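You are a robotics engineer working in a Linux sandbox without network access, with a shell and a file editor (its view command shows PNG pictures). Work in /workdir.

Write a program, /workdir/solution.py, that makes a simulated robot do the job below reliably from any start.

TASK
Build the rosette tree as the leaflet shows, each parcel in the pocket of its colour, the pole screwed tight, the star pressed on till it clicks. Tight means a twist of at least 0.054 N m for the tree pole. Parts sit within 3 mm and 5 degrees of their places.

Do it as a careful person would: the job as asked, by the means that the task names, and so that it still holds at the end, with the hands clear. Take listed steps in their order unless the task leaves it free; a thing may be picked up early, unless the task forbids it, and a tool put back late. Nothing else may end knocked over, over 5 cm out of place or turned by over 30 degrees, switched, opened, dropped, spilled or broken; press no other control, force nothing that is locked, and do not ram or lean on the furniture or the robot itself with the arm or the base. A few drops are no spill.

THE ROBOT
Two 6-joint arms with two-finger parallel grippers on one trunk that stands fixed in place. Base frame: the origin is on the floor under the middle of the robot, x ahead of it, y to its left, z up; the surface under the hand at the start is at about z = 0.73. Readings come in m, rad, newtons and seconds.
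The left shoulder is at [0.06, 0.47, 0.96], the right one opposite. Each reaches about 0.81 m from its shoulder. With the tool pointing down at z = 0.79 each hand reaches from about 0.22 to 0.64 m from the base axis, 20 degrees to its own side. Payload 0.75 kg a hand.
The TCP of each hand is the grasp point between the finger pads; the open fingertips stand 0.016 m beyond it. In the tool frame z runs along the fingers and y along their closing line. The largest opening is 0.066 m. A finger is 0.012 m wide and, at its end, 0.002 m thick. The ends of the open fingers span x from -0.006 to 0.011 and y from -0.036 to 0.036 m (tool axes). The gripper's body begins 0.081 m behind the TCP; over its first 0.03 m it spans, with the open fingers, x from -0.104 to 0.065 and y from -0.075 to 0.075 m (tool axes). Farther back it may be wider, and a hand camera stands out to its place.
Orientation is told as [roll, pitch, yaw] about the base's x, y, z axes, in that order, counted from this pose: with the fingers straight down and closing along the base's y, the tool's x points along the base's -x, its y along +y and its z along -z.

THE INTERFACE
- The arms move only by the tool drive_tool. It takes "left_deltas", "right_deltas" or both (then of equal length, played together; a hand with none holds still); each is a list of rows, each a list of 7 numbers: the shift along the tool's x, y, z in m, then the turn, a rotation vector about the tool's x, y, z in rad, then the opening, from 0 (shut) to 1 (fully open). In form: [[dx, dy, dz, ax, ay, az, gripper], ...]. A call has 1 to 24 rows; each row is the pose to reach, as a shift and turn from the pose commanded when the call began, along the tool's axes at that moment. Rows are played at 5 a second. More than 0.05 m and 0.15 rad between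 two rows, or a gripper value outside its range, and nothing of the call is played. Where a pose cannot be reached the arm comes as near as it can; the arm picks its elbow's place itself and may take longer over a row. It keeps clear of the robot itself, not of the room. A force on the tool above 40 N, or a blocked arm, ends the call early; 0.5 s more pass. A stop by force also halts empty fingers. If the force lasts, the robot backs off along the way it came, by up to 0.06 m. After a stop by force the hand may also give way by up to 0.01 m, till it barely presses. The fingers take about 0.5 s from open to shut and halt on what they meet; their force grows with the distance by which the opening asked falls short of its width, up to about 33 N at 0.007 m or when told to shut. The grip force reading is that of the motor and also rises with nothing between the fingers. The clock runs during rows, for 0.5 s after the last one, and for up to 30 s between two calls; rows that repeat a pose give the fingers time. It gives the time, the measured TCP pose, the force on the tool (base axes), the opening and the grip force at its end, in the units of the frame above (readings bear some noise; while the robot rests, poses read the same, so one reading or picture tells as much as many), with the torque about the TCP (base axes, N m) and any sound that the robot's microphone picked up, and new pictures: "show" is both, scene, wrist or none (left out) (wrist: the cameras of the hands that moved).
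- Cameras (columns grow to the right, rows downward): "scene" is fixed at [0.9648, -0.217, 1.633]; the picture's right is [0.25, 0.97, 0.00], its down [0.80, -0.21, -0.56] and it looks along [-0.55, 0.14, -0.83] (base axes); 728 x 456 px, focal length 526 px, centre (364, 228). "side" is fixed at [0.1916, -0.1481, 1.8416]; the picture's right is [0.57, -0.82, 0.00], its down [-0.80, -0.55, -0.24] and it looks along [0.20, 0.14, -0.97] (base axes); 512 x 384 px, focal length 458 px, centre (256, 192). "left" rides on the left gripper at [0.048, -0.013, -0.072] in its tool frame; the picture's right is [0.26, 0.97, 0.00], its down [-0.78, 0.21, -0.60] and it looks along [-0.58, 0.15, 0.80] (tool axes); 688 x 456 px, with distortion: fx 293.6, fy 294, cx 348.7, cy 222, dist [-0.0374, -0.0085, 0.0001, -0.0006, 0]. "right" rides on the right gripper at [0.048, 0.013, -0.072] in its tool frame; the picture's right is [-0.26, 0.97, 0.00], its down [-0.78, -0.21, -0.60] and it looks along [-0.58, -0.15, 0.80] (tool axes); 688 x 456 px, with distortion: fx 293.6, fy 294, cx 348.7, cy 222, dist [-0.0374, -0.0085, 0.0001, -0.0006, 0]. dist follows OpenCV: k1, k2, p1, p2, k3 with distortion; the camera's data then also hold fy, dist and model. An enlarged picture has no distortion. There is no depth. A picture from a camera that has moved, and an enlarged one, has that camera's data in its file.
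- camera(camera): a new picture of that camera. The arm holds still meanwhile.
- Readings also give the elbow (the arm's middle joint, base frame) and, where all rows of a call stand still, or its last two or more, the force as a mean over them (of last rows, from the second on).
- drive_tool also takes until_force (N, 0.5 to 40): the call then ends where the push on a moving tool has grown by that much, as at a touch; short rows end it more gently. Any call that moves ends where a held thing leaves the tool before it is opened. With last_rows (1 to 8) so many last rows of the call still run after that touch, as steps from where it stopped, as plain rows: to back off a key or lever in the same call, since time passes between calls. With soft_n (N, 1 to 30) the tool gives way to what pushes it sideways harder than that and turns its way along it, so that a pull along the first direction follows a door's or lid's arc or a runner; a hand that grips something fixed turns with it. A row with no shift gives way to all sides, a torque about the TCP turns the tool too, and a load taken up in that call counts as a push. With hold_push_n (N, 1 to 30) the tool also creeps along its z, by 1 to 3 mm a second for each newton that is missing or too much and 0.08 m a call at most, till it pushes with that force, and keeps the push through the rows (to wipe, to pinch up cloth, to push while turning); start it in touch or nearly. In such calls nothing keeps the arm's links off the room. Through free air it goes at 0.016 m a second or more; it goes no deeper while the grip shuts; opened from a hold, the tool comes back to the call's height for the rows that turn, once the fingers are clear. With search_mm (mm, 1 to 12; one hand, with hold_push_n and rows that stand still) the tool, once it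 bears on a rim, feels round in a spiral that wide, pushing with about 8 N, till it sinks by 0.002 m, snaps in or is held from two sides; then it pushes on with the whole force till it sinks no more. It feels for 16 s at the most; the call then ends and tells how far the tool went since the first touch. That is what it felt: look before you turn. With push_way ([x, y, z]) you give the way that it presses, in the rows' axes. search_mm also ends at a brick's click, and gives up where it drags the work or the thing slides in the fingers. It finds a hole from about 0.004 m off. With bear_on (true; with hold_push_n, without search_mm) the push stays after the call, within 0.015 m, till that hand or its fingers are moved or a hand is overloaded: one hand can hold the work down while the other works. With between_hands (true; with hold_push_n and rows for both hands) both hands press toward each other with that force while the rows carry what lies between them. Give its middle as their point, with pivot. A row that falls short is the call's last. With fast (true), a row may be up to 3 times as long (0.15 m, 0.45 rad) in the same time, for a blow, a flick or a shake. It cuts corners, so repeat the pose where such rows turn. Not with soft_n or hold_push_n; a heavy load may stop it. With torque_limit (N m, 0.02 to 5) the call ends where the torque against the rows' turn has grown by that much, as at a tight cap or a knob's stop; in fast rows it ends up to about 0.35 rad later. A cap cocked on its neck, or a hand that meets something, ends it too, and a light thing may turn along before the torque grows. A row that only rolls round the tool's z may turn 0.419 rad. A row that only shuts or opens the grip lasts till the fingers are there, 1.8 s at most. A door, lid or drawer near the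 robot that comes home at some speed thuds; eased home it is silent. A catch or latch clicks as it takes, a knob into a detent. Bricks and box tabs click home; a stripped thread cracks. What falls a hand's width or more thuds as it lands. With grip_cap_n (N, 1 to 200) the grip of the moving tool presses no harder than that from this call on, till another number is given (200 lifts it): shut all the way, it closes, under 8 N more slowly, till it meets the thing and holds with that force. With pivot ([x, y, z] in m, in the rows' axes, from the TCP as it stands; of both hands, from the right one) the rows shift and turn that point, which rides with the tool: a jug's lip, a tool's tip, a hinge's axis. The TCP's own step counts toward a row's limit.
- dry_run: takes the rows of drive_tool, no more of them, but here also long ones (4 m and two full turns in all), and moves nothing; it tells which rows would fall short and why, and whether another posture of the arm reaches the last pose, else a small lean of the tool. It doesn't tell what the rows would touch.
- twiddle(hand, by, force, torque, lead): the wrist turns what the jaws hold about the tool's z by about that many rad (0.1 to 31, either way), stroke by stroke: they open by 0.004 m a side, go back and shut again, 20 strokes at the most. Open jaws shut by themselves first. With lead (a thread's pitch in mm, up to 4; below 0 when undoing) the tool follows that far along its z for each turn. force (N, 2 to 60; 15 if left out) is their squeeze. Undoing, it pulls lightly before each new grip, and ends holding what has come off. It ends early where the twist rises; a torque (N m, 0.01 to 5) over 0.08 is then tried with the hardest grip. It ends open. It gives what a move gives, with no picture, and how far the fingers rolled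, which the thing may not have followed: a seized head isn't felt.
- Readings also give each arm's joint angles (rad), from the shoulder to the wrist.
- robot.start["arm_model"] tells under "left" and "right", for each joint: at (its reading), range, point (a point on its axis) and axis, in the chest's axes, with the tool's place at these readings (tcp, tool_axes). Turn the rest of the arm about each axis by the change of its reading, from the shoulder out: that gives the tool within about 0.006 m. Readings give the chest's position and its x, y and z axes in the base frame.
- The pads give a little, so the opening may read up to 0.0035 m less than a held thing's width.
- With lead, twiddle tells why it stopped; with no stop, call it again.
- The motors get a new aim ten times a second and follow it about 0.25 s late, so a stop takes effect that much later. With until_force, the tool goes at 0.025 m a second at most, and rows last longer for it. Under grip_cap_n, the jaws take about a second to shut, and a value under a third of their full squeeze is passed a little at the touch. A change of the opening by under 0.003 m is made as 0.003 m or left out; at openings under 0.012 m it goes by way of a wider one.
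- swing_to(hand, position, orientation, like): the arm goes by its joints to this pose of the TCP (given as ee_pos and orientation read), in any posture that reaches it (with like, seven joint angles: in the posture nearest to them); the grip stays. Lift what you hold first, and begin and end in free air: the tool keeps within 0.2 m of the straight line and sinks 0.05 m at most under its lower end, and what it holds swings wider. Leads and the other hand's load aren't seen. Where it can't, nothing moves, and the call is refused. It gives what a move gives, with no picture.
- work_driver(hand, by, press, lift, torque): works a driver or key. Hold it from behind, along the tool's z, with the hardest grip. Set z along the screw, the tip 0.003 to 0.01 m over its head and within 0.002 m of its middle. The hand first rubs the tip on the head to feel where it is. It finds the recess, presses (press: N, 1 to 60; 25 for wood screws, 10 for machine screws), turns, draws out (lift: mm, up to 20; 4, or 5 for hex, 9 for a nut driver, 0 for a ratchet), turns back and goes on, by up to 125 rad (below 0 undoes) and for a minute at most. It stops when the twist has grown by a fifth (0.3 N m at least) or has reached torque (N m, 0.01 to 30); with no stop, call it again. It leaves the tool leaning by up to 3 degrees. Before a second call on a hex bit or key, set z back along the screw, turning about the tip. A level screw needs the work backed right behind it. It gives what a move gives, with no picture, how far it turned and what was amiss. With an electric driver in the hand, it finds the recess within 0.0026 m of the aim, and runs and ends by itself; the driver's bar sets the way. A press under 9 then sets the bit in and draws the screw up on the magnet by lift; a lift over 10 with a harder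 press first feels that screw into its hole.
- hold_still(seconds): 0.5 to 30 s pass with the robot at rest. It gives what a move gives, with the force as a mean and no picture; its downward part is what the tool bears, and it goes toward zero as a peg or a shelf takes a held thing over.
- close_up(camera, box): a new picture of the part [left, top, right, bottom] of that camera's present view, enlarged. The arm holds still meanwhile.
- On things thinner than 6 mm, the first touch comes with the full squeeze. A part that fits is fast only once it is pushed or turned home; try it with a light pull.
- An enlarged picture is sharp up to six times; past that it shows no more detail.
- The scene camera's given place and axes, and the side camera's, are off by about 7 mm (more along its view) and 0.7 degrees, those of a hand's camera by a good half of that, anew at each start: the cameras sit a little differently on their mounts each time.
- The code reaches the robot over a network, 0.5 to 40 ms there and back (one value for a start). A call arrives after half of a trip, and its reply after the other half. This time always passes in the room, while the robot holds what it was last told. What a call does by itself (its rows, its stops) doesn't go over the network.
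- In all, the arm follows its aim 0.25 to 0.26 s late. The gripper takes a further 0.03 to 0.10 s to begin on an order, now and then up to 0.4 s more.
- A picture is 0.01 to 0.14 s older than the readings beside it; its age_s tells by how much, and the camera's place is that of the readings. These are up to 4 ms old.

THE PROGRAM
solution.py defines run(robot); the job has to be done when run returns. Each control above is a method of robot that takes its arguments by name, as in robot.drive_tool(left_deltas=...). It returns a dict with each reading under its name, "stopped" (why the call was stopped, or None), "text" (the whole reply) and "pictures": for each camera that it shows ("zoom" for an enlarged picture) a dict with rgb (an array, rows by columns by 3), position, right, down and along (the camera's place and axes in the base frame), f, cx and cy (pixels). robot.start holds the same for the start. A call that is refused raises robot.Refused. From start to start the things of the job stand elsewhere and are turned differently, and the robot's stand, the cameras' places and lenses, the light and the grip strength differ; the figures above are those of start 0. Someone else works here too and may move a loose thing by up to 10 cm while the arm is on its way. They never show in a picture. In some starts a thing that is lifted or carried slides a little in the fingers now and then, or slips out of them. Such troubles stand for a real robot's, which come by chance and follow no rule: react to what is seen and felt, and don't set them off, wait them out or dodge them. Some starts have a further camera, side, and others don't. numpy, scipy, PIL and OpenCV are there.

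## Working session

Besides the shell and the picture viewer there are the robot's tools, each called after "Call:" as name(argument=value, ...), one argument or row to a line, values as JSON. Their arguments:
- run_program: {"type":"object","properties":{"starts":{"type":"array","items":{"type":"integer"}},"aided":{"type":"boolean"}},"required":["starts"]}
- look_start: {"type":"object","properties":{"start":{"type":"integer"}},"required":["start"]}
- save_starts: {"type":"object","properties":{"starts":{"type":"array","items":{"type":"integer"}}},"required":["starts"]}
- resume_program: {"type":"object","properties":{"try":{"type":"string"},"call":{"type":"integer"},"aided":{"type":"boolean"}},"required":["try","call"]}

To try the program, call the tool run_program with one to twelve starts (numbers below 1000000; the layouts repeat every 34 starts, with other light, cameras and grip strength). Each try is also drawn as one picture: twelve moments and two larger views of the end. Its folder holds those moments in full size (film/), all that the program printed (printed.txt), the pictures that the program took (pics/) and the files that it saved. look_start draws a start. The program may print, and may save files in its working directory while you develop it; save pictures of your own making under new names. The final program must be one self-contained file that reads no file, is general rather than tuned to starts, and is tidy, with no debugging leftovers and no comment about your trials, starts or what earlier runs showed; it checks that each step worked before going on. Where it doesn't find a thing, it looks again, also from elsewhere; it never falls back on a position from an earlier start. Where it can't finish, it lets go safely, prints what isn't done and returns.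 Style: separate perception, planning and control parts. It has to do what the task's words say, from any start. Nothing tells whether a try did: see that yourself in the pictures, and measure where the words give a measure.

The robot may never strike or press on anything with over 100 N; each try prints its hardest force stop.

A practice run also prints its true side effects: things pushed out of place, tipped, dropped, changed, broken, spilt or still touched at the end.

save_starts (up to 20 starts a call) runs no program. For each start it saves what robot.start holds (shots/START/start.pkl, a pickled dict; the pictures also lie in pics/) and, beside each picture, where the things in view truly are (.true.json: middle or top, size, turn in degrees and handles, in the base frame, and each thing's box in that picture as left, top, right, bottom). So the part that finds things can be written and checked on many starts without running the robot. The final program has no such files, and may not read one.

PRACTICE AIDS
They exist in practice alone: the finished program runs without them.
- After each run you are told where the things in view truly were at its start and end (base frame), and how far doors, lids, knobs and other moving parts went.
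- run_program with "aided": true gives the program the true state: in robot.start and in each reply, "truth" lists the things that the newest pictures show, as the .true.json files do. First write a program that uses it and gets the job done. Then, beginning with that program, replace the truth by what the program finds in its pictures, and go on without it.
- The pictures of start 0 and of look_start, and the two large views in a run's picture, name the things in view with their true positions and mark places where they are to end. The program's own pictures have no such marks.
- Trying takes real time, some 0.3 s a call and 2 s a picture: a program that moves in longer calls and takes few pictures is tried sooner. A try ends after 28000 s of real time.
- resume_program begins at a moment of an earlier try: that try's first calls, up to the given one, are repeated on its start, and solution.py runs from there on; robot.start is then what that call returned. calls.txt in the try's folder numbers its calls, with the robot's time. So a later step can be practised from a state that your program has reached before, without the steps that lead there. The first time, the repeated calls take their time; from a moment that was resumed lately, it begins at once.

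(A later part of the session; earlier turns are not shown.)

```bash
cd /workdir && cat dev/x5.py dev/e11.py dev/e12.py dev/e13.py
```

```text
CAL5={'left': [-0.02107, 0.00244, 0.00072, 0.01541, -0.03959, -0.01833, 0.00445, 0.00176, 0.00222, 0.00509, -0.00204, 0.0], 'right': [-0.0071, 0.00862, -0.00505, -0.02361, 0.0393, 0.04427, -2e-05, -0.00039, 0.00252, 0.00727, -0.0055, 0.0]}
def arms5(robot):
    A={s:Arm(robot,s) for s in('left','right')}
    for s,a in A.items():
        c=np.array(CAL5[s]); a.offsets=c[:6]; a.lens_error=Pose(rot_exp(c[9:]),c[6:9]); a.opening=min(1,a.width/FULL_OPENING)
    return A['left'],A['right']
def park(a):
    s=1 if a.side=='left' else -1
    return a.solve(Pose(tool_axes(0,0.3),[0.25,0.5*s,1.1]),np.zeros(6))
SHOTS=[];NAMES=[]
def zoom_at(a,X,half,name=None):
    v=a.last if hasattr(a,'last') else a.look()
    a.last=v; v=copy.copy(v); v.pose=a.pose@v.tool.inverse()@v.pose
    c=v.project(np.array(X)); d=np.linalg.norm(np.array(X)-v.pose.p); h=min(228,max(38,half/d*294))
    b=np.array([c[0]-1.5*h,c[1]-h,c[0]+1.5*h,c[1]+h]); b[[0,2]]+=max(0,-b[0])-max(0,b[2]-688); b[[1,3]]+=max(0,-b[1])-max(0,b[3]-456)
    z=a.look(b); z.other=[x.pose for x in ARMS]; z.other=[(p.R,p.p) for p in z.other]; SHOTS.append(z); NAMES.append(name); return z
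import copy
def at(X,heading,lean,G=(0.0035,0,0.008)):
    R=tool_axes(heading,lean); return Pose(R,np.array(X)-R@np.array(G))
def rep(a,n): print(n,'res',((a.motor-a.aim_joints)*1e3).round(0),'q',a.q.round(2),'w',a.width,'F',a.force,a.reply[a.side+'_grasp_force'],[l for l in a.reply['text'].split('\n') if 'reach' in l or 'sound' in l.lower() or 'hear' in l])
def done(): save_views('shots.pkl',SHOTS,names=NAMES)
def resumed(robot,cap=None,shut=()):
    robot=Rec(robot); robot.start=dict(robot.start)
    global ARMS
    for k in('arm_model','chest position'):
        if k not in robot.start: robot.start[k]=MODEL5[k]
    ARMS=arms5(robot)
    for a in ARMS:
        if a.side in shut: a.opening=0
        a.swing(a.q-a.lag(a.q,0))
    return robot,*ARMS
def about(a,centre,angle,dz=0.0,**kw):
    s=a.pose; n=int(abs(angle)/0.1)+1; path=[a.q]
    for k in range(1,n+1): path.append(a.solve(s.turned(rot_z(angle*k/n),centre).shifted([0,0,dz*k/n]),path[-1]))
    a.follow(path[1:],**kw)
MODEL5= {'arm_model': {'left': {'at': [1.05715, 0.32411, 0.0, 1.05086, 0.00052, 1.77779, 1.05575], 'range': [[-3.05433, 3.05433], [-1.81514, 1.22173], [0.0, 0.0], [0.03491, 3.10669], [-3.05433, 3.05433], [-1.8326, 2.19911], [-3.05433, 3.05433]], 'point': [[0.06, 0.47, -0.0481], [0.06, 0.47, 0.0], [0.06, 0.47, 0.0], [0.1347, 0.3376, 0.2654], [0.2311, 0.1668, 0.3044], [0.2793, 0.0814, 0.3238], [0.2787, 0.0824, 0.2191]], 'axis': [[0.0, 0.0, -1.0], [0.8709, 0.4914, 0.0], [0.0, 0.0, 0.0], [0.8709, 0.4914, 0.0], [-0.482, 0.8543, -0.1947], [0.871, 0.4913, -0.0005], [0.0059, -0.0095, 0.9999]], 'slides': [False, False, False, False, False, False, False], 'tcp': [0.2782, 0.0833, 0.1241], 'tool_axes': [[-1.0, 0.0006, 0.0051], [0.0006, 1.0, 0.0095], [-0.0051, 0.0095, -0.9999]]}, 'right': {'at': [0.63198, 0.22829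, 0.0, 1.4111, 0.00122, 1.51547, 0.62989], 'range': [[-3.05433, 3.05433], [-1.81514, 1.22173], [0.0, 0.0], [0.03491, 3.10669], [-3.05433, 3.05433], [-1.8326, 2.19911], [-3.05433, 3.05433]], 'point': [[0.06, -0.47, -0.048], [0.06, -0.47, 0.0], [0.06, -0.47, 0.0], [0.1616, -0.3956, 0.2787], [0.3226, -0.2778, 0.265], [0.4031, -0.2188, 0.2581], [0.4019, -0.2195, 0.1534]], 'axis': [[0.0, 0.0, 1.0], [-0.5907, 0.8069, 0.0], [0.0, 0.0, 0.0], [-0.5907, 0.8069, 0.0], [0.805, 0.5893, -0.0687], [-0.5906, 0.8069, 0.0013], [-0.0115, -0.0068, -0.9999]], 'slides': [False, False, False, False, False, False, False], 'tcp': [0.4009, -0.2202, 0.0584], 'tool_axes': [[-0.9999, -0.0011, 0.0107], [-0.0011, 1.0, -0.0068], [-0.0107, -0.0068, -0.9999]]}}, 'chest position': [-0.0001, 0.0002, 0.9601]}
def odd(r): return [x for x in r.reply['text'].split('\n') if not x.startswith(('left_','right_','chest','t:','right joints','left joints'))]
LEAN=0.925
def go(a,pose,**kw): a.follow([a.solve(pose)],**kw)
def rel(l,r,solid,held,TOP,name):
    out=[];H=np.zeros((3,3));g=np.zeros(3)
    for a in(l,r):
        P=l.pose@held
        z=zoom_at(a,(P.p+TOP)/2-[0,0,0.003],0.025,name+a.side)
        sc=[(Solid(*finger_lofts(l.width+0.001)),l.pose)]
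        f=Fit(solid,[z],P,[.003,.003,.003,.15,.15,.001],screens=sc)
        ax=np.array([np.cross(UP,unit((P.p-z.pose.p)*[1,1,0])),UP])
        f.search(0.004,0.0005,ax).refine()
        p=Fit(POLE,[z],Pose(None,TOP),[.002,.002,.002,.01,.01,.001],screens=sc).search(0.004,0.0005,ax).refine()
        d=f.pose.apply([0,0,-0.01])-p.pose.p
        C=np.linalg.inv(f.information)[:3,:3]+np.linalg.inv(p.information)[:3,:3]; ray=unit(P.p-z.pose.p); C+=np.outer(ray,ray)*0.002**2+np.eye(3)*1e-4**2
        W=np.linalg.inv(C); H+=W; g+=W@d
        out.append(f'{a.side} d{(d*1e3).round(1)} tilt{np.degrees(f.pose.R[:2,2]).round(0)} s{f.support:.2f},{p.support:.2f}')
    d=np.linalg.solve(H,g); print(name,(d*1e3).round(2),*out); return d
def run(robot):
    robot,l,r=resumed(robot,shut=['left'])
    H=np.array([0.4716,-0.0655,0.7598]); TOP=np.array([0.4721,-0.0646,0.9897]); h2=-1.2
    R=tool_axes(0.5,0.925); go(r,Pose(R,TOP-0.11*level(0.5)+[0,0,0.03])); r.relax()
    over=at(np.r_[TOP[:2],TOP[2]+0.0165],h2,LEAN)
    l.line(over.shifted([0,0,0.01])); l.line(over); l.settle(over); l.relax()
    held=l.pose.inverse()@Pose(None,l.pose.apply([0.0035,0,0.008]))
    fw=level(h2); sd=np.cross(UP,fw)
    for k,(u,v) in enumerate([(0,0),(0,1),(1,0),(-1,0),(0,-1.6),(1.6,0),(-1.6,0),(0,2.3),(2.3,0),(-2.3,0)]):
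        d=rel(l,r,BEAD,held,TOP,f'a{k}'); want=(u*fw+v*sd)/1e3+[0,0,0.004]
        over=Pose(over.R,l.pose.p+want-d); l.settle(over,0.0003,tries=6)
        d=rel(l,r,BEAD,held,TOP,f'b{k}'); print('   off fw,sd',round(d@fw*1e3,2),round(d@sd*1e3,2),end=' ')
        over=Pose(over.R,l.pose.p)
        for dz in (0.004,0.009,0.016):
            w=over.shifted([0,0,-dz]); l.line(w,pace=0.15,learn=False); e=l.pose.p-w.p; print('|',round(e@fw*1e3,1),round(e@sd*1e3,1),round(e[2]*1e3,1),l.force[2],end=' ')
            if e[2]>0.005: print('JAM',end=''); break
        print()
        l.line(over.shifted([0,0,0.008]),pace=0.2); l.line(over,pace=0.2); l.relax()
    done()
G=np.array([0.004,0.001,0.010])
def go(a,pose,**kw): a.follow([a.solve(pose)],**kw)
def yaw(P): return math.atan2(P.R[1,0],P.R[0,0])
def both(a,solid,held,B,name,half=0.05):
    P=a.pose@held; z=zoom_at(a,P.p-[0,0,0.02],half,name)
    f=Fit(solid,[z],P,[.003,.003,.003,.1,.1,.1]).refine((0.003,0.002,0.0012,0.0007,0.0005))
    b=Fit(BASE,[z],B,[.002,.002,.0005,.003,.003,.02],screens=[(solid,f.pose)]).refine()
    return f,b
def parcel(a,name,colour,X,yw,heading,lean,B,corner,h2,cap,tiltin=0):
    solid=parcel_solid(colour); X=np.array(X); a.opening=0.042/FULL_OPENING
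    go(a,at(X+[0,0,0.15]-0.03*level(heading),heading,lean,G)); a.line(at(X+[0,0,0.04],heading,lean,G),rest=2); a.relax()
    z=zoom_at(a,X-[0,0,0.01],0.03,name+'_pre'); f=Fit(solid,[z],Pose(rot_z(np.radians(yw)),X),[.01,.01,.001,.01,.01,.1]).search(0.008,0.001).refine(); P=f.pose
    print(name,(P.p*1e3).round(1),round(np.degrees(yaw(P)),1),round(f.support,2))
    heading+=wrap(yaw(P)-heading,np.pi/2); P=Pose(rot_z(heading),P.p)
    g=at(P.p-[0,0,0.006],heading,lean,G); a.line(g.shifted([0,0,0.015])); a.line(g,pace=0.5); a.settle(g,0.0008,tries=4)
    a.grip(0,rows=8,grip_cap_n=cap); print('grip',a.width,a.reply[a.side+'_grasp_force'])
    held=a.pose.inverse()@P
    a.line(g.shifted([0,0,0.06]),rest=2)
    def goal(B,held,up): return Pose(rot_z(yaw(B)+h2),B.apply([0.036*corner[0],0.036*corner[1],0.024+up]))@held.inverse()
    a.line(goal(B,held,0.035)); a.line(goal(B,held,0.006),pace=0.5); a.relax()
    for k in range(3):
        f,b=both(a,solid,held,B,f'{name}_{k}'); held=a.pose.inverse()@f.pose; B=b.pose
        w=goal(B,held,0.002); d=B.inverse()@f.pose
        print('  off',((d.p-[0.036*corner[0],0.036*corner[1],0.024])*1e3).round(2),'yaw',round(np.degrees(wrap(yaw(d)-h2)),1),'tilt',np.degrees(d.R[:2,2]).round(1),'sup',round(f.support,2),round(b.support,2),'B',(B.p*1e3).round(1),'held',(held.p*1e3).round(1),a.width)
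        if k<2: print('  settle',round(a.settle(w,0.0003,tries=6,weights=(1,1,0.3))*1e3,2))
    for up in (0.0,-0.003,-0.007,-0.010):
        w=goal(B,held,up); a.line(w,pace=0.1,learn=False); e=a.pose.p-w.p; print('   in',up,(e*1e3).round(1),a.force)
        if e[2]>0.004: print('JAM'); break
    f,b=both(a,solid,held,B,f'{name}_in'); d=b.pose.inverse()@f.pose
    print('  end',((d.p-[0.036*corner[0],0.036*corner[1],0.024])*1e3).round(2),'tilt',np.degrees(d.R[:2,2]).round(1))
    a.relax(); a.grip(0.038); a.line(a.pose.shifted([0,0,0.05])); a.relax(); zoom_at(a,f.pose.p,0.04,name+'_end'); a.line(a.pose.shifted([-0.03,0,0.08]))
    return B
def run(robot):
    robot,l,r=resumed(robot); l.swing(park(l)); r.swing(park(r))
    B=Pose(None,[0.4725,-0.0645,0.7598])
    try:
        B=parcel(r,'p1','red',[0.36,-0.141,0.762],157,np.radians(67),0.3,B,(1,-1),np.pi/2,6)
        B=parcel(r,'p2','blue',[0.543,-0.2395,0.761],135,np.radians(45),0.3,B,(-1,-1),0,10)
        go(r,r.links.forward(park(r)))
        B=parcel(l,'p3','blue',[0.276,0.044,0.762],-32,np.radians(-32),0.8,B,(1,1),-np.pi/2,6)
        B=parcel(l,'p4','red',[0.569,-0.057,0.762],-116,np.radians(-26),0.9,B,(-1,1),0,6)
    except Trouble as e: print(e)
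    done()
G=np.array([0.004,0.001,0.010])
def go(a,pose,**kw): a.follow([a.solve(pose)],**kw)
def yaw(P): return math.atan2(P.R[1,0],P.R[0,0])
def both(a,solid,held,B,name,half=0.05):
    P=a.pose@held; z=zoom_at(a,P.p-[0,0,0.02],half,name)
    f=Fit(solid,[z],P,[.003,.003,.003,.1,.1,.1]).refine((0.003,0.002,0.0012,0.0007,0.0005))
    b=Fit(BASE,[z],B,[.002,.002,.0005,.003,.003,.02],screens=[(solid,f.pose)]).search(0.004,0.0005).refine()
    return f,b

def run(robot):
    robot,l,r=resumed(robot,shut=['right']); a=r; solid=parcel_solid('red'); corner=(1,-1); h2=np.pi/2
    B=Pose(None,[0.4712,-0.0655,0.7598]); held=Pose(tool_axes(0,0.3).T,[0.0025,0.0008,0.0026])
    def goal(B,held,up,off): return Pose(rot_z(yaw(B)+h2),B.apply([0.036*corner[0]+off[0],0.036*corner[1]+off[1],0.024+up]))@held.inverse()
    def see(name):
        nonlocal B,held
        f,b=both(a,solid,held,B,name); held=a.pose.inverse()@f.pose; B=b.pose; d=B.inverse()@f.pose
        return f"{((d.apply([0,0,-0.024])-[0.036*corner[0],0.036*corner[1],0])*1e3).round(1)} y{np.degrees(wrap(yaw(d)-h2)):.0f} t{np.degrees(d.R[:2,2]).round(0)} s{f.support:.1f},{b.support:.1f}"
    a.grip(0,rows=4,grip_cap_n=9)
    for k,off in enumerate([(0,0),(0.8,0),(0,0.8),(-1.4,0),(0,-1.4),(1.4,1.4),(2,0),(0,2),(-2.6,0)]):
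        off=np.array(off)/1e3
        a.line(goal(B,held,0.010,off),pace=0.3); a.line(goal(B,held,0.003,off),pace=0.2); see(f'a{k}')
        e=a.settle(goal(B,held,0.0015,off),0.0004,tries=5,weights=(1,1,0.3)); print(k,f'e{e*1e3:.1f}',see(f'b{k}'),end=' ')
        for up in (-0.002,-0.007):
            w=goal(B,held,up,off); a.line(w,pace=0.1,learn=False); e=a.pose.p-w.p; print('|',(e*1e3).round(1),end=' ')
        print('>>',see(f'c{k}'),(B.p[:2]*1e3).round(1))
    done()
```

```bash
cd /workdir && cat dev/e14.py dev/e15.py dev/e16.py dev/e17.py; cat dev/plot.py; cat tmp/show.py
```

```text
def lag(self, q, way):
    _, _, tool, axes = self.links.chain(q)
    upper, fore = math.sin(q[1] + 0.2), math.sin(q[1] + q[2])
    weight = axes @ np.cross(UP, tool.R[:, 2])
    hand, roll, pitch = weight[1], weight[3], weight[4]
    rising = np.array([-3.2, -3.3 + 8 * upper + 1.1 * fore + 3.5 * hand, -4.5 + 4.2 * fore + 1.7 * hand,
                       -3.5+4.9*roll-1.1*abs(roll), -4.5 + 4.9 * pitch-1.1*abs(pitch), -4.5]) * 1e-3 + self.learned_lag[1]
    falling = np.array([2.4, 5.6 + 28.8 * upper + 21.5 * fore + 4.9 * hand, 14 * fore - 1.9 * hand,
                        4.5+4.9*roll+1.1*abs(roll), 2.8 + 4.9 * pitch+1.1*abs(pitch), 3.0]) * 1e-3 + self.learned_lag[-1]
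    return (rising * (1 + way) + falling * (1 - way)) / 2
Arm.lag=lag
LOG=[]
def step(self,goal,rate,rows=2,wr=0.5):
    now=self.pose; miss=np.r_[goal.p-now.p,rot_log(goal.R@now.R.T)]
    scale=np.r_[1,1,1,[0.06]*3]; J=self.links.jacobian(self.q)*scale[:,None]
    d=np.linalg.solve(J.T@J+0.012**2*np.eye(6),J.T@(miss*scale))
    way=np.sign(d)*(np.abs(d)>self.AT_REST); before=self.motor; target=before+d*np.abs(way)
    self.play([target-self.lag(self.q,way)]*rows)
    LOG.append((self.side,before,target,way,self.aim_joints,self.motor))
    for w in(1,-1): self.learned_lag[w]+=rate*np.array([1,1,1,wr,wr,wr])*np.clip(self.motor-target,-0.008,0.008)*(way==w)
def run(robot):
    robot,l,r=resumed(robot); l.swing(park(l)); r.swing(park(r)); rng=np.random.default_rng(0)
    P=[((0.50,-0.40,0.80),np.pi/2,0.3),((0.46,-0.1,0.84),0,0.4),((0.40,0.0,0.83),np.pi/2,0.9),((0.33,-0.2,0.80),0.1,0.92),((0.47,-0.06,1.0),1.2,0.92),((0.45,0.05,1.0),0.6,0.92),((0.40,-0.3,0.82),np.pi/2,0.0),((0.44,-0.05,0.88),0.7,1.4)]
    for rate,wr in((0,0),(0.5,0),(0.5,1),(0.85,0.5)):
        E=[]
        r.learned_lag={1:np.zeros(6),-1:np.zeros(6)}
        for p,h,le in P:
            g=Pose(tool_axes(h,le),p); r.swing(r.solve(Pose(g.R,[min(p[0],0.4),p[1],max(p[2],0.95)]),np.zeros(6))); r.line(g.shifted([0,0,0.035]),learn=False)
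            for up in(0.018,0.008): step(r,g.shifted([0,0,up]),rate,3,wr)
            g=g.shifted(np.r_[rng.uniform(-1.5e-3,1.5e-3,2),0]); e=[]
            for up in(0.006,0.004,0.002,0.0,-0.003,-0.006):
                step(r,g.shifted([0,0,up]),rate,2,wr); e.append((r.pose.p-g.p-[0,0,up])*1e3)
            E.append(e); r.line(Pose(g.R,[min(p[0],0.4),p[1],max(p[2],0.95)]),learn=False)
        E=np.array(E); L=np.linalg.norm(E[...,:2],axis=2); print(rate,wr,'lat rms',np.sqrt((L**2).mean(0)).round(2),'max',L.max(0).round(1),'z',np.sqrt((E[...,2]**2).mean(0)).round(2),'by pose',L[:,2:].mean(1).round(1))
    pickle.dump(LOG,open('log.pkl','wb'))
def lag(self, q, way):
    _, _, tool, axes = self.links.chain(q)
    upper, fore = math.sin(q[1] + 0.2), math.sin(q[1] + q[2])
    weight = axes @ np.cross(UP, tool.R[:, 2])
    hand, roll, pitch = weight[1], weight[3], weight[4]
    rising = np.array([-3.2, -3.3 + 8 * upper + 1.1 * fore + 3.5 * hand, -4.5 + 4.2 * fore + 1.7 * hand,
                       -3.5+4.9*roll-1.1*abs(roll), -4.5 + 4.9 * pitch-1.1*abs(pitch), -4.5]) * 1e-3 + self.learned_lag[1]
    falling = np.array([2.4, 5.6 + 28.8 * upper + 21.5 * fore + 4.9 * hand, 14 * fore - 1.9 * hand,
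                        4.5+4.9*roll+1.1*abs(roll), 2.8 + 4.9 * pitch+1.1*abs(pitch), 3.0]) * 1e-3 + self.learned_lag[-1]
    return (rising * (1 + way) + falling * (1 - way)) / 2
Arm.lag=lag
LOG=[]
def step(self,goal,rate,rows=2,wr=0.5):
    now=self.pose; miss=np.r_[goal.p-now.p,rot_log(goal.R@now.R.T)]
    scale=np.r_[1,1,1,[0.06]*3]; J=self.links.jacobian(self.q)*scale[:,None]
    d=np.linalg.solve(J.T@J+0.012**2*np.eye(6),J.T@(miss*scale))
    way=np.sign(d)*(np.abs(d)>self.AT_REST); before=self.motor; target=before+d*np.abs(way)
    self.play([target-self.lag(self.q,way)]*rows)
    LOG.append((self.side,before,target,way,self.aim_joints,self.motor))
    for w in(1,-1): self.learned_lag[w]+=rate*np.array([1,1,1,wr,wr,wr])*np.clip(self.motor-target,-0.008,0.008)*(way==w)

def go(a,pose,**kw): a.follow([a.solve(pose)],**kw)
def run(robot):
    robot,l,r=resumed(robot)
    H=np.array([0.4716,-0.0655,0.7598]); T=H+[0.0,0,0.118]; TOP=np.array([0.4721,-0.0646,0.9897]); G=np.array([0.002,0.001,0.008])
    r.grip(0.025); r.line(at(T,0,1.4,G))
    for gz in (-0.005,-0.015):
        G=np.array([0.001,0.001,gz])
        r.line(at(T,0.7,1.4,G)); r.line(at(T,1.2,1.4,G)); r.settle(at(T,1.2,1.4,G),0.001,tries=4); r.grip(0,rows=5,grip_cap_n=200); print(gz,r.width,r.reply['right_grasp_force'],r.reply['right_ft_torque'])
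        for k in range(2): about(r,T,-0.5,pace=0.6); print('  ',r.reply['right_ft_torque'],odd(r))
        r.grip(0.025); r.line(at(T,0.5,1.4,G))
    r.line(r.pose.shifted(-0.08*r.pose.R[:,2])); l.swing(park(l))
    z=unit(np.array([0.988,0.017,-0.155])); x=unit(UP-z*z[2]); S=Pose(np.array([x,np.cross(z,x),z]).T,[0.252,-0.157,0.752])
    LAM=1.4; G=np.array([0.0025,0.001,0.006])
    def grasp(flip):
        R=tool_axes(np.pi,LAM)@rot_z(np.pi*flip); return Pose(R,np.array([0,0,0.014])-R@G)
    r.opening=0.042/FULL_OPENING
    for flip in(0,1): print(flip,r.solve(S@grasp(flip),np.zeros(6)).round(2),(S@grasp(flip)).R[:,0].round(2))
    flip=int((S@grasp(0)).R[0,0]>0); g=S@grasp(flip)
    r.follow([r.solve(g.shifted([0.03,0,0.2]),np.zeros(6))]); r.line(g.shifted([0.0,0,0.06])); r.relax(); v1=zoom_at(r,S.apply([0,0,0.025]),0.035,'s1')
    r.line(g.shifted([0.02,0.0,0.03])); r.relax(); v2=zoom_at(r,S.apply([0,0,0.025]),0.035,'s2')
    f=Fit(STAR,[v1,v2],S,[.005]*3+[.1]*3).search(0.005,0.001).refine((0.003,0.002,0.0012,0.0007,0.0005)); S=f.pose; print('star',(S.p*1e3).round(1),S.R.round(2).tolist(),f.support)
    g=S@grasp(flip); r.line(g.shifted([0,0,0.02])); r.line(g,pace=0.4); r.settle(g,0.0008,tries=4); zoom_at(r,S.apply([0,0,0.025]),0.035,'at')
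    r.grip(0,rows=7,grip_cap_n=14); print('grip',r.width,r.reply['right_grasp_force']); held=r.pose.inverse()@S
    r.line(g.shifted([0,0,0.05])); r.relax(); v=zoom_at(r,(r.pose@held).apply([0,0,0.025]),0.035,'held')
    f=Fit(STAR,[v],r.pose@held,[.003]*3+[.1]*3).refine((0.003,0.002,0.0012,0.0007,0.0005)); print('held',f.support,(f.pose.p-(r.pose@held).p)*1e3,np.degrees(rot_log(f.pose.R@(r.pose@held).R.T))); held=r.pose.inverse()@f.pose
    r.line(g.shifted([0.02,-0.1,0.22]))
    def over(up,h=0.0): return Pose(rot_z(h+np.pi),TOP+[0,0,up])@held.inverse()
    print('final q',r.solve(over(0.03)).round(2),r.q.round(2))
    r.follow([r.solve(over(0.04).shifted([-0.08,0,0]))]); r.line(over(0.02)); r.line(over(0.008),pace=0.3); r.relax()
    v=zoom_at(r,TOP+[0,0,0.02],0.045,'over')
    f=Fit(STAR,[v],r.pose@held,[.003]*3+[.1]*3).refine((0.003,0.002,0.0012,0.0007,0.0005)); held=r.pose.inverse()@f.pose
    p=Fit(POLE,[v],Pose(None,TOP),[.002,.002,.001,.01,.01,.001],screens=[(STAR,f.pose)]).search(0.004,0.0005).refine(); print('over',f.support,p.support,(f.pose.p-p.pose.p)*1e3,np.degrees(f.pose.R[:2,2])); TOP=p.pose.p
    go(l,Pose(tool_axes(-1.1,1.0),TOP-0.12*level(-1.1)+[0,0,0.03])); l.relax()
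    for up in(0.005,0.003,0.001,-0.002,-0.005,-0.008,-0.012,-0.016):
        step(r,over(up),0.5*(up>0),2,0); print(up,((r.pose.p-over(up).p)*1e3).round(1),r.force[2],odd(r))
    zoom_at(l,TOP+[0,0,0.015],0.04,'on_l'); zoom_at(r,TOP+[0,0,0.015],0.04,'on')
    r.relax(); r.grip(0.042); r.line(r.pose.shifted([-0.04,0,0])); r.relax(); zoom_at(l,TOP+[0,0,0.015],0.04,'free_l'); zoom_at(r,TOP+[0,0,0.015],0.04,'free')
    done()
def lag(self, q, way):
    _, _, tool, axes = self.links.chain(q)
    upper, fore = math.sin(q[1] + 0.2), math.sin(q[1] + q[2])
    weight = axes @ np.cross(UP, tool.R[:, 2])
    hand, roll, pitch = weight[1], weight[3], weight[4]
    rising = np.array([-3.2, -3.3 + 8 * upper + 1.1 * fore + 3.5 * hand, -4.5 + 4.2 * fore + 1.7 * hand,
                       -3.5+4.9*roll-1.1*abs(roll), -4.5 + 4.9 * pitch-1.1*abs(pitch), -4.5]) * 1e-3 + self.learned_lag[1]
    falling = np.array([2.4, 5.6 + 28.8 * upper + 21.5 * fore + 4.9 * hand, 14 * fore - 1.9 * hand,
                        4.5+4.9*roll+1.1*abs(roll), 2.8 + 4.9 * pitch+1.1*abs(pitch), 3.0]) * 1e-3 + self.learned_lag[-1]
    return (rising * (1 + way) + falling * (1 - way)) / 2
Arm.lag=lag
LOG=[]
def step(self,goal,rate,rows=2,wr=0.5):
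    now=self.pose; miss=np.r_[goal.p-now.p,rot_log(goal.R@now.R.T)]
    scale=np.r_[1,1,1,[0.06]*3]; J=self.links.jacobian(self.q)*scale[:,None]
    d=np.linalg.solve(J.T@J+0.012**2*np.eye(6),J.T@(miss*scale))
    way=np.sign(d)*(np.abs(d)>self.AT_REST); before=self.motor; target=before+d*np.abs(way)
    self.play([target-self.lag(self.q,way)]*rows)
    LOG.append((self.side,before,target,way,self.aim_joints,self.motor))
    for w in(1,-1): self.learned_lag[w]+=rate*np.array([1,1,1,wr,wr,wr])*np.clip(self.motor-target,-0.008,0.008)*(way==w)

def go(a,pose,**kw): a.follow([a.solve(pose)],**kw)

KP=np.array([43,265,227,10.4,37,10.4])
def run(robot):
    robot,l,r=resumed(robot)
    TOP=np.array([0.4721,-0.0646,0.9897]); G=np.array([0.0025,0.001,0.006])
    r.relax(); v=zoom_at(r,TOP+[0,0,0.015],0.04,'before')
    f=Fit(STAR,[v],Pose(rot_z(np.pi),TOP-[0,0,0.0116]),[.002]*3+[.05]*3).search(0.004,0.0005,np.eye(3)[1:]).refine(); S=f.pose; print('star',S.p*1e3,f.support,np.degrees(rot_log(S.R@rot_z(np.pi))))
    vl=zoom_at(l,TOP+[0,0,0.015],0.04,'before_l'); fl=Fit(STAR,[vl],S,[.002]*3+[.05]*3).search(0.004,0.0005,np.eye(3)[[0,2]]).refine(); print('left',fl.pose.p*1e3,fl.support)
    R=tool_axes(np.pi,1.4); g=Pose(rot_z(np.pi),S.p)@Pose(R,np.array([0,0,0.014])-R@G)
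    r.line(g,pace=0.4)
    for k in range(3): step(r,g,0.5,2,0)
    r.grip(0,rows=7,grip_cap_n=200); print('grip',r.width)
    p0=r.pose; q0=r.motor.copy(); L=[]
    for F in (0,3,6,9,12,15,18,21,24,27):
        J=r.links.jacobian(r.q); tau=J.T@np.array([0,0,-F,0,0,0]); way=np.sign(J.T@np.array([0,0,-1,0,0,0]))*(np.abs(J[2])>0.02)
        r.play([q0-r.lag(r.q,way*(F>0))+tau/KP]*2)
        w=np.r_[r.force,r.reply['right_ft_torque']]; L.append((r.aim_joints-r.motor,J.T@w))
        print(F,((r.pose.p-p0.p)*1e3).round(1),np.degrees(rot_log(r.pose.R@p0.R.T)).round(1),r.force,r.width,odd(r))
        if any('click' in x for x in odd(r)): break
    zoom_at(l,TOP+[0,0,0.015],0.04,'press_l')
    D=np.array([a for a,b in L]); T=np.array([b for a,b in L]); print('kp',[round(np.polyfit(D[:,k],T[:,k],1)[0],1) for k in range(6)],D[-1],T[-1])
    r.relax(); r.relax(); r.grip(0.042); r.line(r.pose.shifted([-0.04,0,0])); r.relax(); vl=zoom_at(l,TOP+[0,0,0.015],0.04,'free_l'); zoom_at(r,TOP+[0,0,0.015],0.04,'free')
    fl=Fit(STAR,[vl],fl.pose,[.002]*3+[.05]*3).search(0.004,0.0005,np.eye(3)[[0,2]]).refine(); print('left',fl.pose.p*1e3,fl.support)
    done()
def lag(self, q, way):
    _, _, tool, axes = self.links.chain(q)
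    upper, fore = math.sin(q[1] + 0.2), math.sin(q[1] + q[2])
    weight = axes @ np.cross(UP, tool.R[:, 2])
    hand, roll, pitch = weight[1], weight[3], weight[4]
    rising = np.array([-3.2, -3.3 + 8 * upper + 1.1 * fore + 3.5 * hand, -4.5 + 4.2 * fore + 1.7 * hand,
                       -3.5+4.9*roll-1.1*abs(roll), -4.5 + 4.9 * pitch-1.1*abs(pitch), -4.5]) * 1e-3 + self.learned_lag[1]
    falling = np.array([2.4, 5.6 + 28.8 * upper + 21.5 * fore + 4.9 * hand, 14 * fore - 1.9 * hand,
                        4.5+4.9*roll+1.1*abs(roll), 2.8 + 4.9 * pitch+1.1*abs(pitch), 3.0]) * 1e-3 + self.learned_lag[-1]
    return (rising * (1 + way) + falling * (1 - way)) / 2
Arm.lag=lag
LOG=[]
def step(self,goal,rate,rows=2,wr=0.5):
    now=self.pose; miss=np.r_[goal.p-now.p,rot_log(goal.R@now.R.T)]
    scale=np.r_[1,1,1,[0.06]*3]; J=self.links.jacobian(self.q)*scale[:,None]
    d=np.linalg.solve(J.T@J+0.012**2*np.eye(6),J.T@(miss*scale))
    way=np.sign(d)*(np.abs(d)>self.AT_REST); before=self.motor; target=before+d*np.abs(way)
    self.play([target-self.lag(self.q,way)]*rows)
    LOG.append((self.side,before,target,way,self.aim_joints,self.motor))
    for w in(1,-1): self.learned_lag[w]+=rate*np.array([1,1,1,wr,wr,wr])*np.clip(self.motor-target,-0.008,0.008)*(way==w)

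def go(a,pose,**kw): a.follow([a.solve(pose)],**kw)

KP=np.array([43,265,227,10.4,37,10.4])
def run(robot):
    robot,l,r=resumed(robot)
    TOP=np.array([0.4721,-0.0646,0.9897]); G=np.array([0.0025,0.001,0.006])
    r.relax(); v=zoom_at(r,TOP+[0,0,0.015],0.04,'before')
    f=Fit(STAR,[v],Pose(rot_z(np.pi),TOP-[0,0,0.0116]),[.002]*3+[.05]*3).search(0.004,0.0005,np.eye(3)[1:]).refine(); S=f.pose; print('star',S.p*1e3,f.support,np.degrees(rot_log(S.R@rot_z(np.pi))))
    vl=zoom_at(l,TOP+[0,0,0.015],0.04,'before_l'); fl=Fit(STAR,[vl],S,[.002]*3+[.05]*3).search(0.004,0.0005,np.eye(3)[[0,2]]).refine(); print('left',fl.pose.p*1e3,fl.support)
    g=at(S.p+[0,0,0.0365],0,1.4,[0.0105,0.001,0.004])
    r.line(r.pose.shifted([0,0,0.04]),opening=0.022/FULL_OPENING); r.line(g.shifted([0,0,0.02]))
    for up in(0.012,0.006,0.003,0.001,0,-0.001): step(r,g.shifted([0,0,up]),0.5*(up>0),2,0); print(up,((r.pose.p-g.p)*1e3).round(1),r.force,odd(r))
    p0=r.pose; q0=r.motor.copy(); L=[]
    for F in (1,2,3,4,5,6,7,8,9,10,11):
        J=r.links.jacobian(r.q); tau=J.T@np.array([0,0,-F,0,0,0]); way=np.sign(J.T@np.array([0,0,-1,0,0,0]))*(np.abs(J[2])>0.02)
        r.play([q0-r.lag(r.q,way*(F>0))+tau/KP]*2)
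        w=np.r_[r.force,r.reply['right_ft_torque']]; L.append((r.aim_joints-r.motor,J.T@w))
        print(F,((r.pose.p-p0.p)*1e3).round(1),np.degrees(rot_log(r.pose.R@p0.R.T)).round(1),r.force,r.width,odd(r))
        if any('click' in x for x in odd(r)): break
    zoom_at(l,TOP+[0,0,0.015],0.04,'press_l')
    D=np.array([a for a,b in L]); T=np.array([b for a,b in L]); print('kp',[round(np.polyfit(D[:,k],T[:,k],1)[0],1) for k in range(6)],D[-1],T[-1]); pickle.dump(L,open('press.pkl','wb'))
    r.relax(); r.relax(); r.line(r.pose.shifted([0,0,0.025])); r.line(r.pose.shifted([-0.04,0,0])); r.relax(); vl=zoom_at(l,TOP+[0,0,0.015],0.04,'free_l'); zoom_at(r,TOP+[0,0,0.015],0.04,'free')
    fl=Fit(STAR,[vl],fl.pose,[.002]*3+[.05]*3).search(0.004,0.0005,np.eye(3)[[0,2]]).refine(); print('left',fl.pose.p*1e3,fl.support)
    done()
import cv2,numpy as np
COL=[(200,0,0),(0,0,220),(0,150,0),(0,140,200),(150,0,150),(100,100,100)]
def plot(series,w=750,h=240,title=''):
    im=np.full((h,w,3),255,np.uint8)
    series=[(np.arange(len(s)),np.array(s,float)) if not isinstance(s,tuple) else (np.array(s[0],float),np.array(s[1],float)) for s in series]
    x0=min(s[0].min() for s in series);x1=max(s[0].max() for s in series);y0=min(np.nanmin(s[1]) for s in series);y1=max(np.nanmax(s[1]) for s in series)+1e-12
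    X=lambda x:(50+(x-x0)/(x1-x0+1e-12)*(w-60)); Y=lambda y:(h-15-(y-y0)/(y1-y0)*(h-30))
    for v in np.linspace(y0,y1,5): cv2.line(im,(50,int(Y(v))),(w,int(Y(v))),(225,)*3); cv2.putText(im,'%.4g'%v,(0,int(Y(v))+4),0,0.38,(0,0,0))
    for v in np.linspace(x0,x1,6): cv2.putText(im,'%.4g'%v,(int(X(v))-15,h-2),0,0.38,(0,0,0))
    for k,(x,y) in enumerate(series):
        ok=np.isfinite(y); P=np.c_[X(x[ok]),Y(y[ok])].astype(np.int32); cv2.polylines(im,[P],False,COL[k%6],1,cv2.LINE_AA)
        for p in P: cv2.circle(im,tuple(p.tolist()),1,COL[k%6],-1)
    cv2.putText(im,title,(60,12),0,0.45,(0,0,0)); return im
def grid(ims,cols,path='/workdir/tmp/a.png',size=None):
    if size: ims=[cv2.resize(i,size,interpolation=cv2.INTER_AREA) for i in ims]
    h=max(i.shape[0] for i in ims); w=max(i.shape[1] for i in ims)
    ims=[cv2.copyMakeBorder(i,0,h-i.shape[0],0,w-i.shape[1],cv2.BORDER_CONSTANT) for i in ims]
    while len(ims)%cols: ims.append(ims[0]*0)
    cv2.imwrite(path,np.vstack([np.hstack(ims[k:k+cols]) for k in range(0,len(ims),cols)]))
exec(open('tmp/pre.py').read())
# usage: show.py run cols scale crop [names...]
run=sorted(glob.glob('runs/*'))[-1] if sys.argv[1]=='last' else glob.glob(f'runs/{int(sys.argv[1]):03d}_*')[0]; cols=int(sys.argv[2]); sc=float(sys.argv[3]); cr=float(sys.argv[4])
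d=load_views(run+'/shots.pkl'); ims=[]
for n,v in zip(d['names'],d['views']):
    if len(sys.argv)>5 and not any(n==a or (a.endswith('*') and n.startswith(a[:-1])) for a in sys.argv[5:]): continue
    im=(255*(v.rgb[::-1,::-1,::-1]/255.)**0.65).astype(np.uint8); h,w=im.shape[:2]; a,b=int(h*(1-cr)/2),int(w*(1-cr)/2); im=im[a:h-a,b:w-b]
    im=cv2.resize(np.ascontiguousarray(im),None,fx=sc,fy=sc,interpolation=cv2.INTER_AREA); cv2.putText(im,str(n),(4,14),0,0.5,(0,255,255)); ims.append(im)
grid(ims,cols)
```

```bash
cd /workdir && for f in dev/e5.py dev/e6.py dev/e7.py dev/e8.py dev/e9.py dev/e10.py; do echo "## $f"; cat $f; done; ls runs
```

```text
## dev/e5.py
def run(robot):
    robot=Rec(robot)
    A={s:Arm(robot,s) for s in('left','right')}
    for a in A.values(): a.swing(a.solve(Pose(tool_axes(0,0.3),[0.25,0.5*(1 if a.side=='left' else -1),1.1]),np.zeros(6)))
    a=A['right']; a.offsets=np.array([-0.0071,0.0086,-0.005,-0.0236,0.0393,0.0443])
    def rep(n): print(n,((a.motor-a.aim_joints)*1e3).round(1),a.q.round(2))
    rep('swing')
    def shot(name,X,heading,lean,back,up=0.0):
        R=tool_axes(heading,lean); X=np.array(X)
        d=R@unit(np.array([-0.048,-0.013,0.072]))
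        g=Pose(R,X-back*d+[0,0,up]); hi=Pose(R,[min(g.p[0],0.42),g.p[1],max(0.9,g.p[2])])
        a.follow([a.solve(hi,np.zeros(6))]); rep(name+' hi'); a.line(g); rep(name); print(a.reply['text'][-300:]); a.line(hi); rep('up')
    shot('bead',[0.302,-0.008,0.744],1.0,0.0,0.07)
    shot('bead2',[0.302,-0.008,0.744],1.0,0.6,0.07,0.02)
    shot('star',[0.29,-0.16,0.748],0.9,-0.2,0.07)
    t=a.reply['t']; a.swing(a.q); rep('swing'); print(a.reply['t']-t)
    for k in range(3): a.swing(a.q+[0.01,0.01,0,0,0,0]); rep('swing')
    shot('star',[0.29,-0.16,0.748],0.9,-0.2,0.07)
## dev/e6.py
def run(robot):
    global ARMS
    robot=Rec(robot); l,r=ARMS=arms5(robot)
    l.swing(park(l)); r.swing(park(r))
    def dry(p,R):
        step=r.aim.inverse()@Pose(R,p)
        t=robot.dry_run(right_deltas=[[*step.p.tolist(),*rot_log(step.R).tolist(),1.0]])['text']; return t[:200]
    r.swing(r.solve(Pose(tool_axes(np.pi/2,0),[0.35,-0.1,0.80])))
    print(dry([0.1,-0.1,0.80],tool_axes(np.pi/2,0)))
    r.swing(r.solve(Pose(tool_axes(np.pi/2,0),[0.35,-0.1,0.95])))
    r.swing(r.solve(Pose(tool_axes(np.pi/2,0),[0.12,-0.1,0.95])))
    print(dry([0.12,-0.1,0.75],tool_axes(np.pi/2,0)))
    r.swing(r.solve(Pose(tool_axes(0.5,1.0),[0.45,-0.25,0.95])))
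    l.swing(l.solve(Pose(tool_axes(-1.0,0.7),[0.37,0.10,0.87])))
    P=np.array([0.5565,-0.169,0.86]); h=0.55; lean=1.4
    r.opening=0.5
    r.follow([r.solve(at(P-0.05*level(h),h,lean))]); rep(r,'pre')
    zoom_at(r,P,0.05,'pole_pre')
    r.line(at(P,h,lean)); print(r.settle(at(P,h,lean))); rep(r,'at')
    zoom_at(r,P,0.03,'pole_at')
    r.grip(0,rows=8,grip_cap_n=15); rep(r,'gripped')
    zoom_at(r,P,0.03,'pole_grip')
    r.line(at(P+[0,0,0.045],h,lean),pace=0.3); rep(r,'lifted')
    zoom_at(r,P+[0,0,0.045],0.03,'pole_lift')
    zoom_at(l,P+[0,0,-0.06],0.03,'pole_lift_l')
    H=np.array([0.4734,-0.0634,0.758]); T=H+[0,0,0.118+0.02]
    r.line(at([P[0],P[1],0.93],h,lean)); r.line(at([H[0],H[1],0.93],0.75,lean)); r.line(at(T,0.75,lean)); print(r.settle(at(T,0.75,lean))); rep(r,'over')
    r.relax()
    zoom_at(l,H+[0,0,0.02],0.02,'over_l'); zoom_at(l,H+[0,0,0.13],0.14,'over_l_wide'); zoom_at(r,H+[0,0,0.02],0.02,'over_r'); SHOTS.append(r.look()); NAMES.append('wide_r')
    done()
## dev/e7.py
def run(robot):
    robot,l,r=resumed(robot)
    H=np.array([0.4716,-0.0655,0.7598]); T=H+[0.0,0,0.118]; G=np.array([0.0035,0,0.008])
    t=robot.close_up(camera='left',box=[300,60,420,140]).get('truth'); print(str(t)[:1500])
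    r.line(at(T,0,1.4,G))
    for gz in (-0.015,-0.006,0.0,0.004,0.007,0.010,0.013):
        G=np.array([0.0035,0,gz])
        r.grip(0.02,rows=3); r.line(at(T+[0,0,0.06],0.75,1.4,G)); r.line(at(T+[0,0,0.05],0.75,1.4,G)); r.settle(at(T+[0,0,0.05],0.75,1.4,G),0.001,tries=3)
        r.grip(0,rows=5,grip_cap_n=200); print('gz',gz,'w',r.width,r.reply['right_grasp_force'],end=' | ')
        for dz in(0.02,0.0,-0.02):
            try: r.line(at(T+[0,0,dz],0.75,1.4,G),rest=3,learn=False,pace=0.2)
            except Trouble: print('stop',odd(r)); r.swing(r.q); break
            P=r.pose.inverse().apply(np.r_[T[:2],r.pose.p[2]])
            print(round(((r.pose.apply(G)-T)[2]-0.05)*1e3,1),r.force[2],r.width,round(P[2]*1e3,1),end=' | ')
        print(); r.relax()
    done()
## dev/e8.py
def run(robot):
    global ARMS
    robot=Rec(robot); l,r=ARMS=arms5(robot)
    l.swing(park(l)); r.swing(r.solve(Pose(tool_axes(0.6,0.5),[0.46,-0.1,0.85])))
    log=[]
    for j,way in((0,1),(1,1),(2,-1),(4,1),(1,-1),(0,-1),(2,1),(4,-1),(3,1)):
        c=r.motor-r.lag(r.q,0); w=np.eye(6)[j]*way
        for k in range(22):
            if k==3: c[j]=(r.motor-r.lag(r.q,w))[j]
            if 3<k<12: c=c+w*0.001
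            if k==16: c[j]=(r.motor-r.lag(r.q,w))[j]+0.01*way
            if k==19: c=r.motor-r.lag(r.q,0)
            r.swing(c+r.offsets); log.append((j,way,c.copy(),r.motor.copy(),r.reply['right_ee_pos'],r.reply['t'],r.force))
    pickle.dump(log,open('log.pkl','wb'))
## dev/e9.py
LEAN=0.925
S_UP=[.01,.01,.004,.03,.03,.001]
def fit_at(a,solid,X,half,name,spread=S_UP,radius=0.006,R=None):
    z=zoom_at(a,X,half,name); f=Fit(solid,[z],Pose(R,X),spread)
    if radius: f.search(radius,0.001)
    f.refine(); print(name,(f.pose.p*1e3).round(1),np.degrees(f.pose.R[:2,2]).round(1),round(f.support,2)); return f
def go(a,pose,**kw): a.follow([a.solve(pose)],**kw)
def thread(a,name,solid,X,height,down,heading,h2,seat,H,TOP,cap,guide=True,there=False):
    X=np.array(X); o=l if a is r else r
    g=at(X-[0,0,down],heading,LEAN)
    if not there:
        a.opening=0.038/FULL_OPENING
        go(a,at(X+[0,0,0.22]-0.04*level(heading),heading,LEAN)); a.line(at(X+[0,0,0.05]-0.01*level(heading),heading,LEAN),rest=2); a.relax()
        f=fit_at(a,solid,X,0.03,name+'_pre',spread=[.01,.01,.001,.03,.03,.001]); X=f.pose.p
        g=at(X-[0,0,down],heading,LEAN); a.line(g.shifted([0,0,0.02])); a.line(g,pace=0.5); print('settle',round(a.settle(g,0.0008,tries=4)*1e3,1),a.q.round(2))
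    a.grip(0.028,rows=3)
    a.grip(0,rows=6,grip_cap_n=cap); print('grip',a.width,a.reply[a.side+'_grasp_force'])
    held=a.pose.inverse()@Pose(None,X)
    a.line(g.shifted([0,0,0.06]),rest=2); a.relax(); print('w',a.width)
    P=a.pose@held
    f=fit_at(a,solid,P.p,0.03,name+'_held',spread=[.003,.003,.003,.1,.1,.001],radius=0,R=P.R); print('moved in hand',((f.pose.p-P.p)*1e3).round(1)); 
    over=at(np.r_[TOP[:2],TOP[2]+height+0.006-down],h2,LEAN)
    a.line(Pose(g.R,np.r_[g.p[:2],over.p[2]+0.02])); a.line(over.shifted([0,0,0.02])); a.line(over,pace=0.5); print('settle',round(a.settle(over,0.0007,tries=5)*1e3,1),a.q.round(2),a.force,a.width)
    zoom_at(a,TOP+[0,0,0.012],0.03,name+'_over')
    for dz in (0.005,0.012,0.019,0.028,0.04):
        w=over.shifted([0,0,-dz]); a.line(w,pace=0.15,learn=False); e=a.pose.p-w.p; print(' in',dz,(e*1e3).round(1),a.force,a.width)
        if e[2]>0.005: raise Trouble('jam')
    zoom_at(a,TOP,0.03,name+'_in')
    if guide:
        end=at(np.r_[H[:2],seat+height+0.012-down],h2,LEAN)
        for k in (1,2,3,4):
            w=a.pose.towards(end,1/(5-k)); w=Pose(end.R,np.r_[end.p[:2],w.p[2]]); a.line(w,pace=0.5); e=a.pose.p-w.p; print(' down',(e*1e3).round(1),a.force,a.width)
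            if e[2]>0.006: raise Trouble('jam')
        zoom_at(a,a.pose.p,0.05,name+'_down')
    a.grip(0.036,rows=4); print(odd(a))
    a.line(a.pose.shifted(-0.05*level(h2)+[0,0,0.02])); a.relax(); zoom_at(a,np.r_[H[:2],seat+height],0.04,name+'_end')
    a.line(a.pose.shifted(-0.03*level(h2)+[0,0,1.0-a.pose.p[2]]))
def run(robot):
    global l,r
    robot,l,r=resumed(robot)
    H=np.array([0.4716,-0.0655,0.7598]); TOP=np.array([0.4721,-0.0646,0.9897])
    try:
        thread(l,'giant',rosette_solid('green',136),[0.536,0.1958,0.7623],0.016,0.0015,-0.9,-1.2,H[2]+0.05,H,TOP,1,there=True)
        thread(l,'bead',BEAD,[0.367,0.09,0.749],0.01,-0.0005,-1.2,-1.2,H[2]+0.066,H,TOP,8)
        thread(l,'med',rosette_solid('green',93),[0.442,0.085,0.760],0.016,0.0015,-1.2,-1.2,H[2]+0.076,H,TOP,1,guide=False)
    except Trouble as e: print(e); zoom_at(l,l.pose.p,0.04,'trouble')
    done()
## dev/e10.py
def run(robot):
    robot,l,r=resumed(robot)
    X=l.pose.apply([0.0035,0,0.008])
    for cap in(1,1.5,2,3,4,6):
        l.grip(0.030,rows=4); out=[]
        for k in range(4):
            l.grip(0,rows=4,grip_cap_n=cap); out.append((l.width,l.reply['left_grasp_force']))
        print('cap',cap,out); zoom_at(l,X-[0,0,0.004],0.014,f'cap{cap}')
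    for w in(0.023,0.022,0.021,0.020,0.019,0.018):
        l.grip(0.030,rows=4,grip_cap_n=200); out=[]
        for k in range(2):
            l.grip(w,rows=4); out.append((l.width,l.reply['left_grasp_force']))
        print('w',w,out); zoom_at(l,X-[0,0,0.004],0.014,f'w{w}')
    l.grip(0.03); zoom_at(l,X-[0,0,0.004],0.014,f'open')
    l.grip(0,rows=8,grip_cap_n=14); print(l.width); l.grip(0.04); zoom_at(l,X-[0,0,0.004],0.014,f'open2')
    l.line(l.pose.shifted([0,0,0.05]))
    done()
002_start5
003_start5
004_start0
004_start5
004_start8
005_start5
006_start5
007_start5
008_start5
009_start5
010_start5
011_start5
012_start5
013_start5
014_start5
015_start5
016_start5
017_start5
018_start5
019_start5
020_start5
021_start5
022_start5
023_start5
024_start5
025_start5
026_start5
027_start5
028_start5
029_start0
029_start1
030_start0
030_start15
030_start16
030_start17
030_start18
030_start2
030_start3
030_start7
031_start3
```

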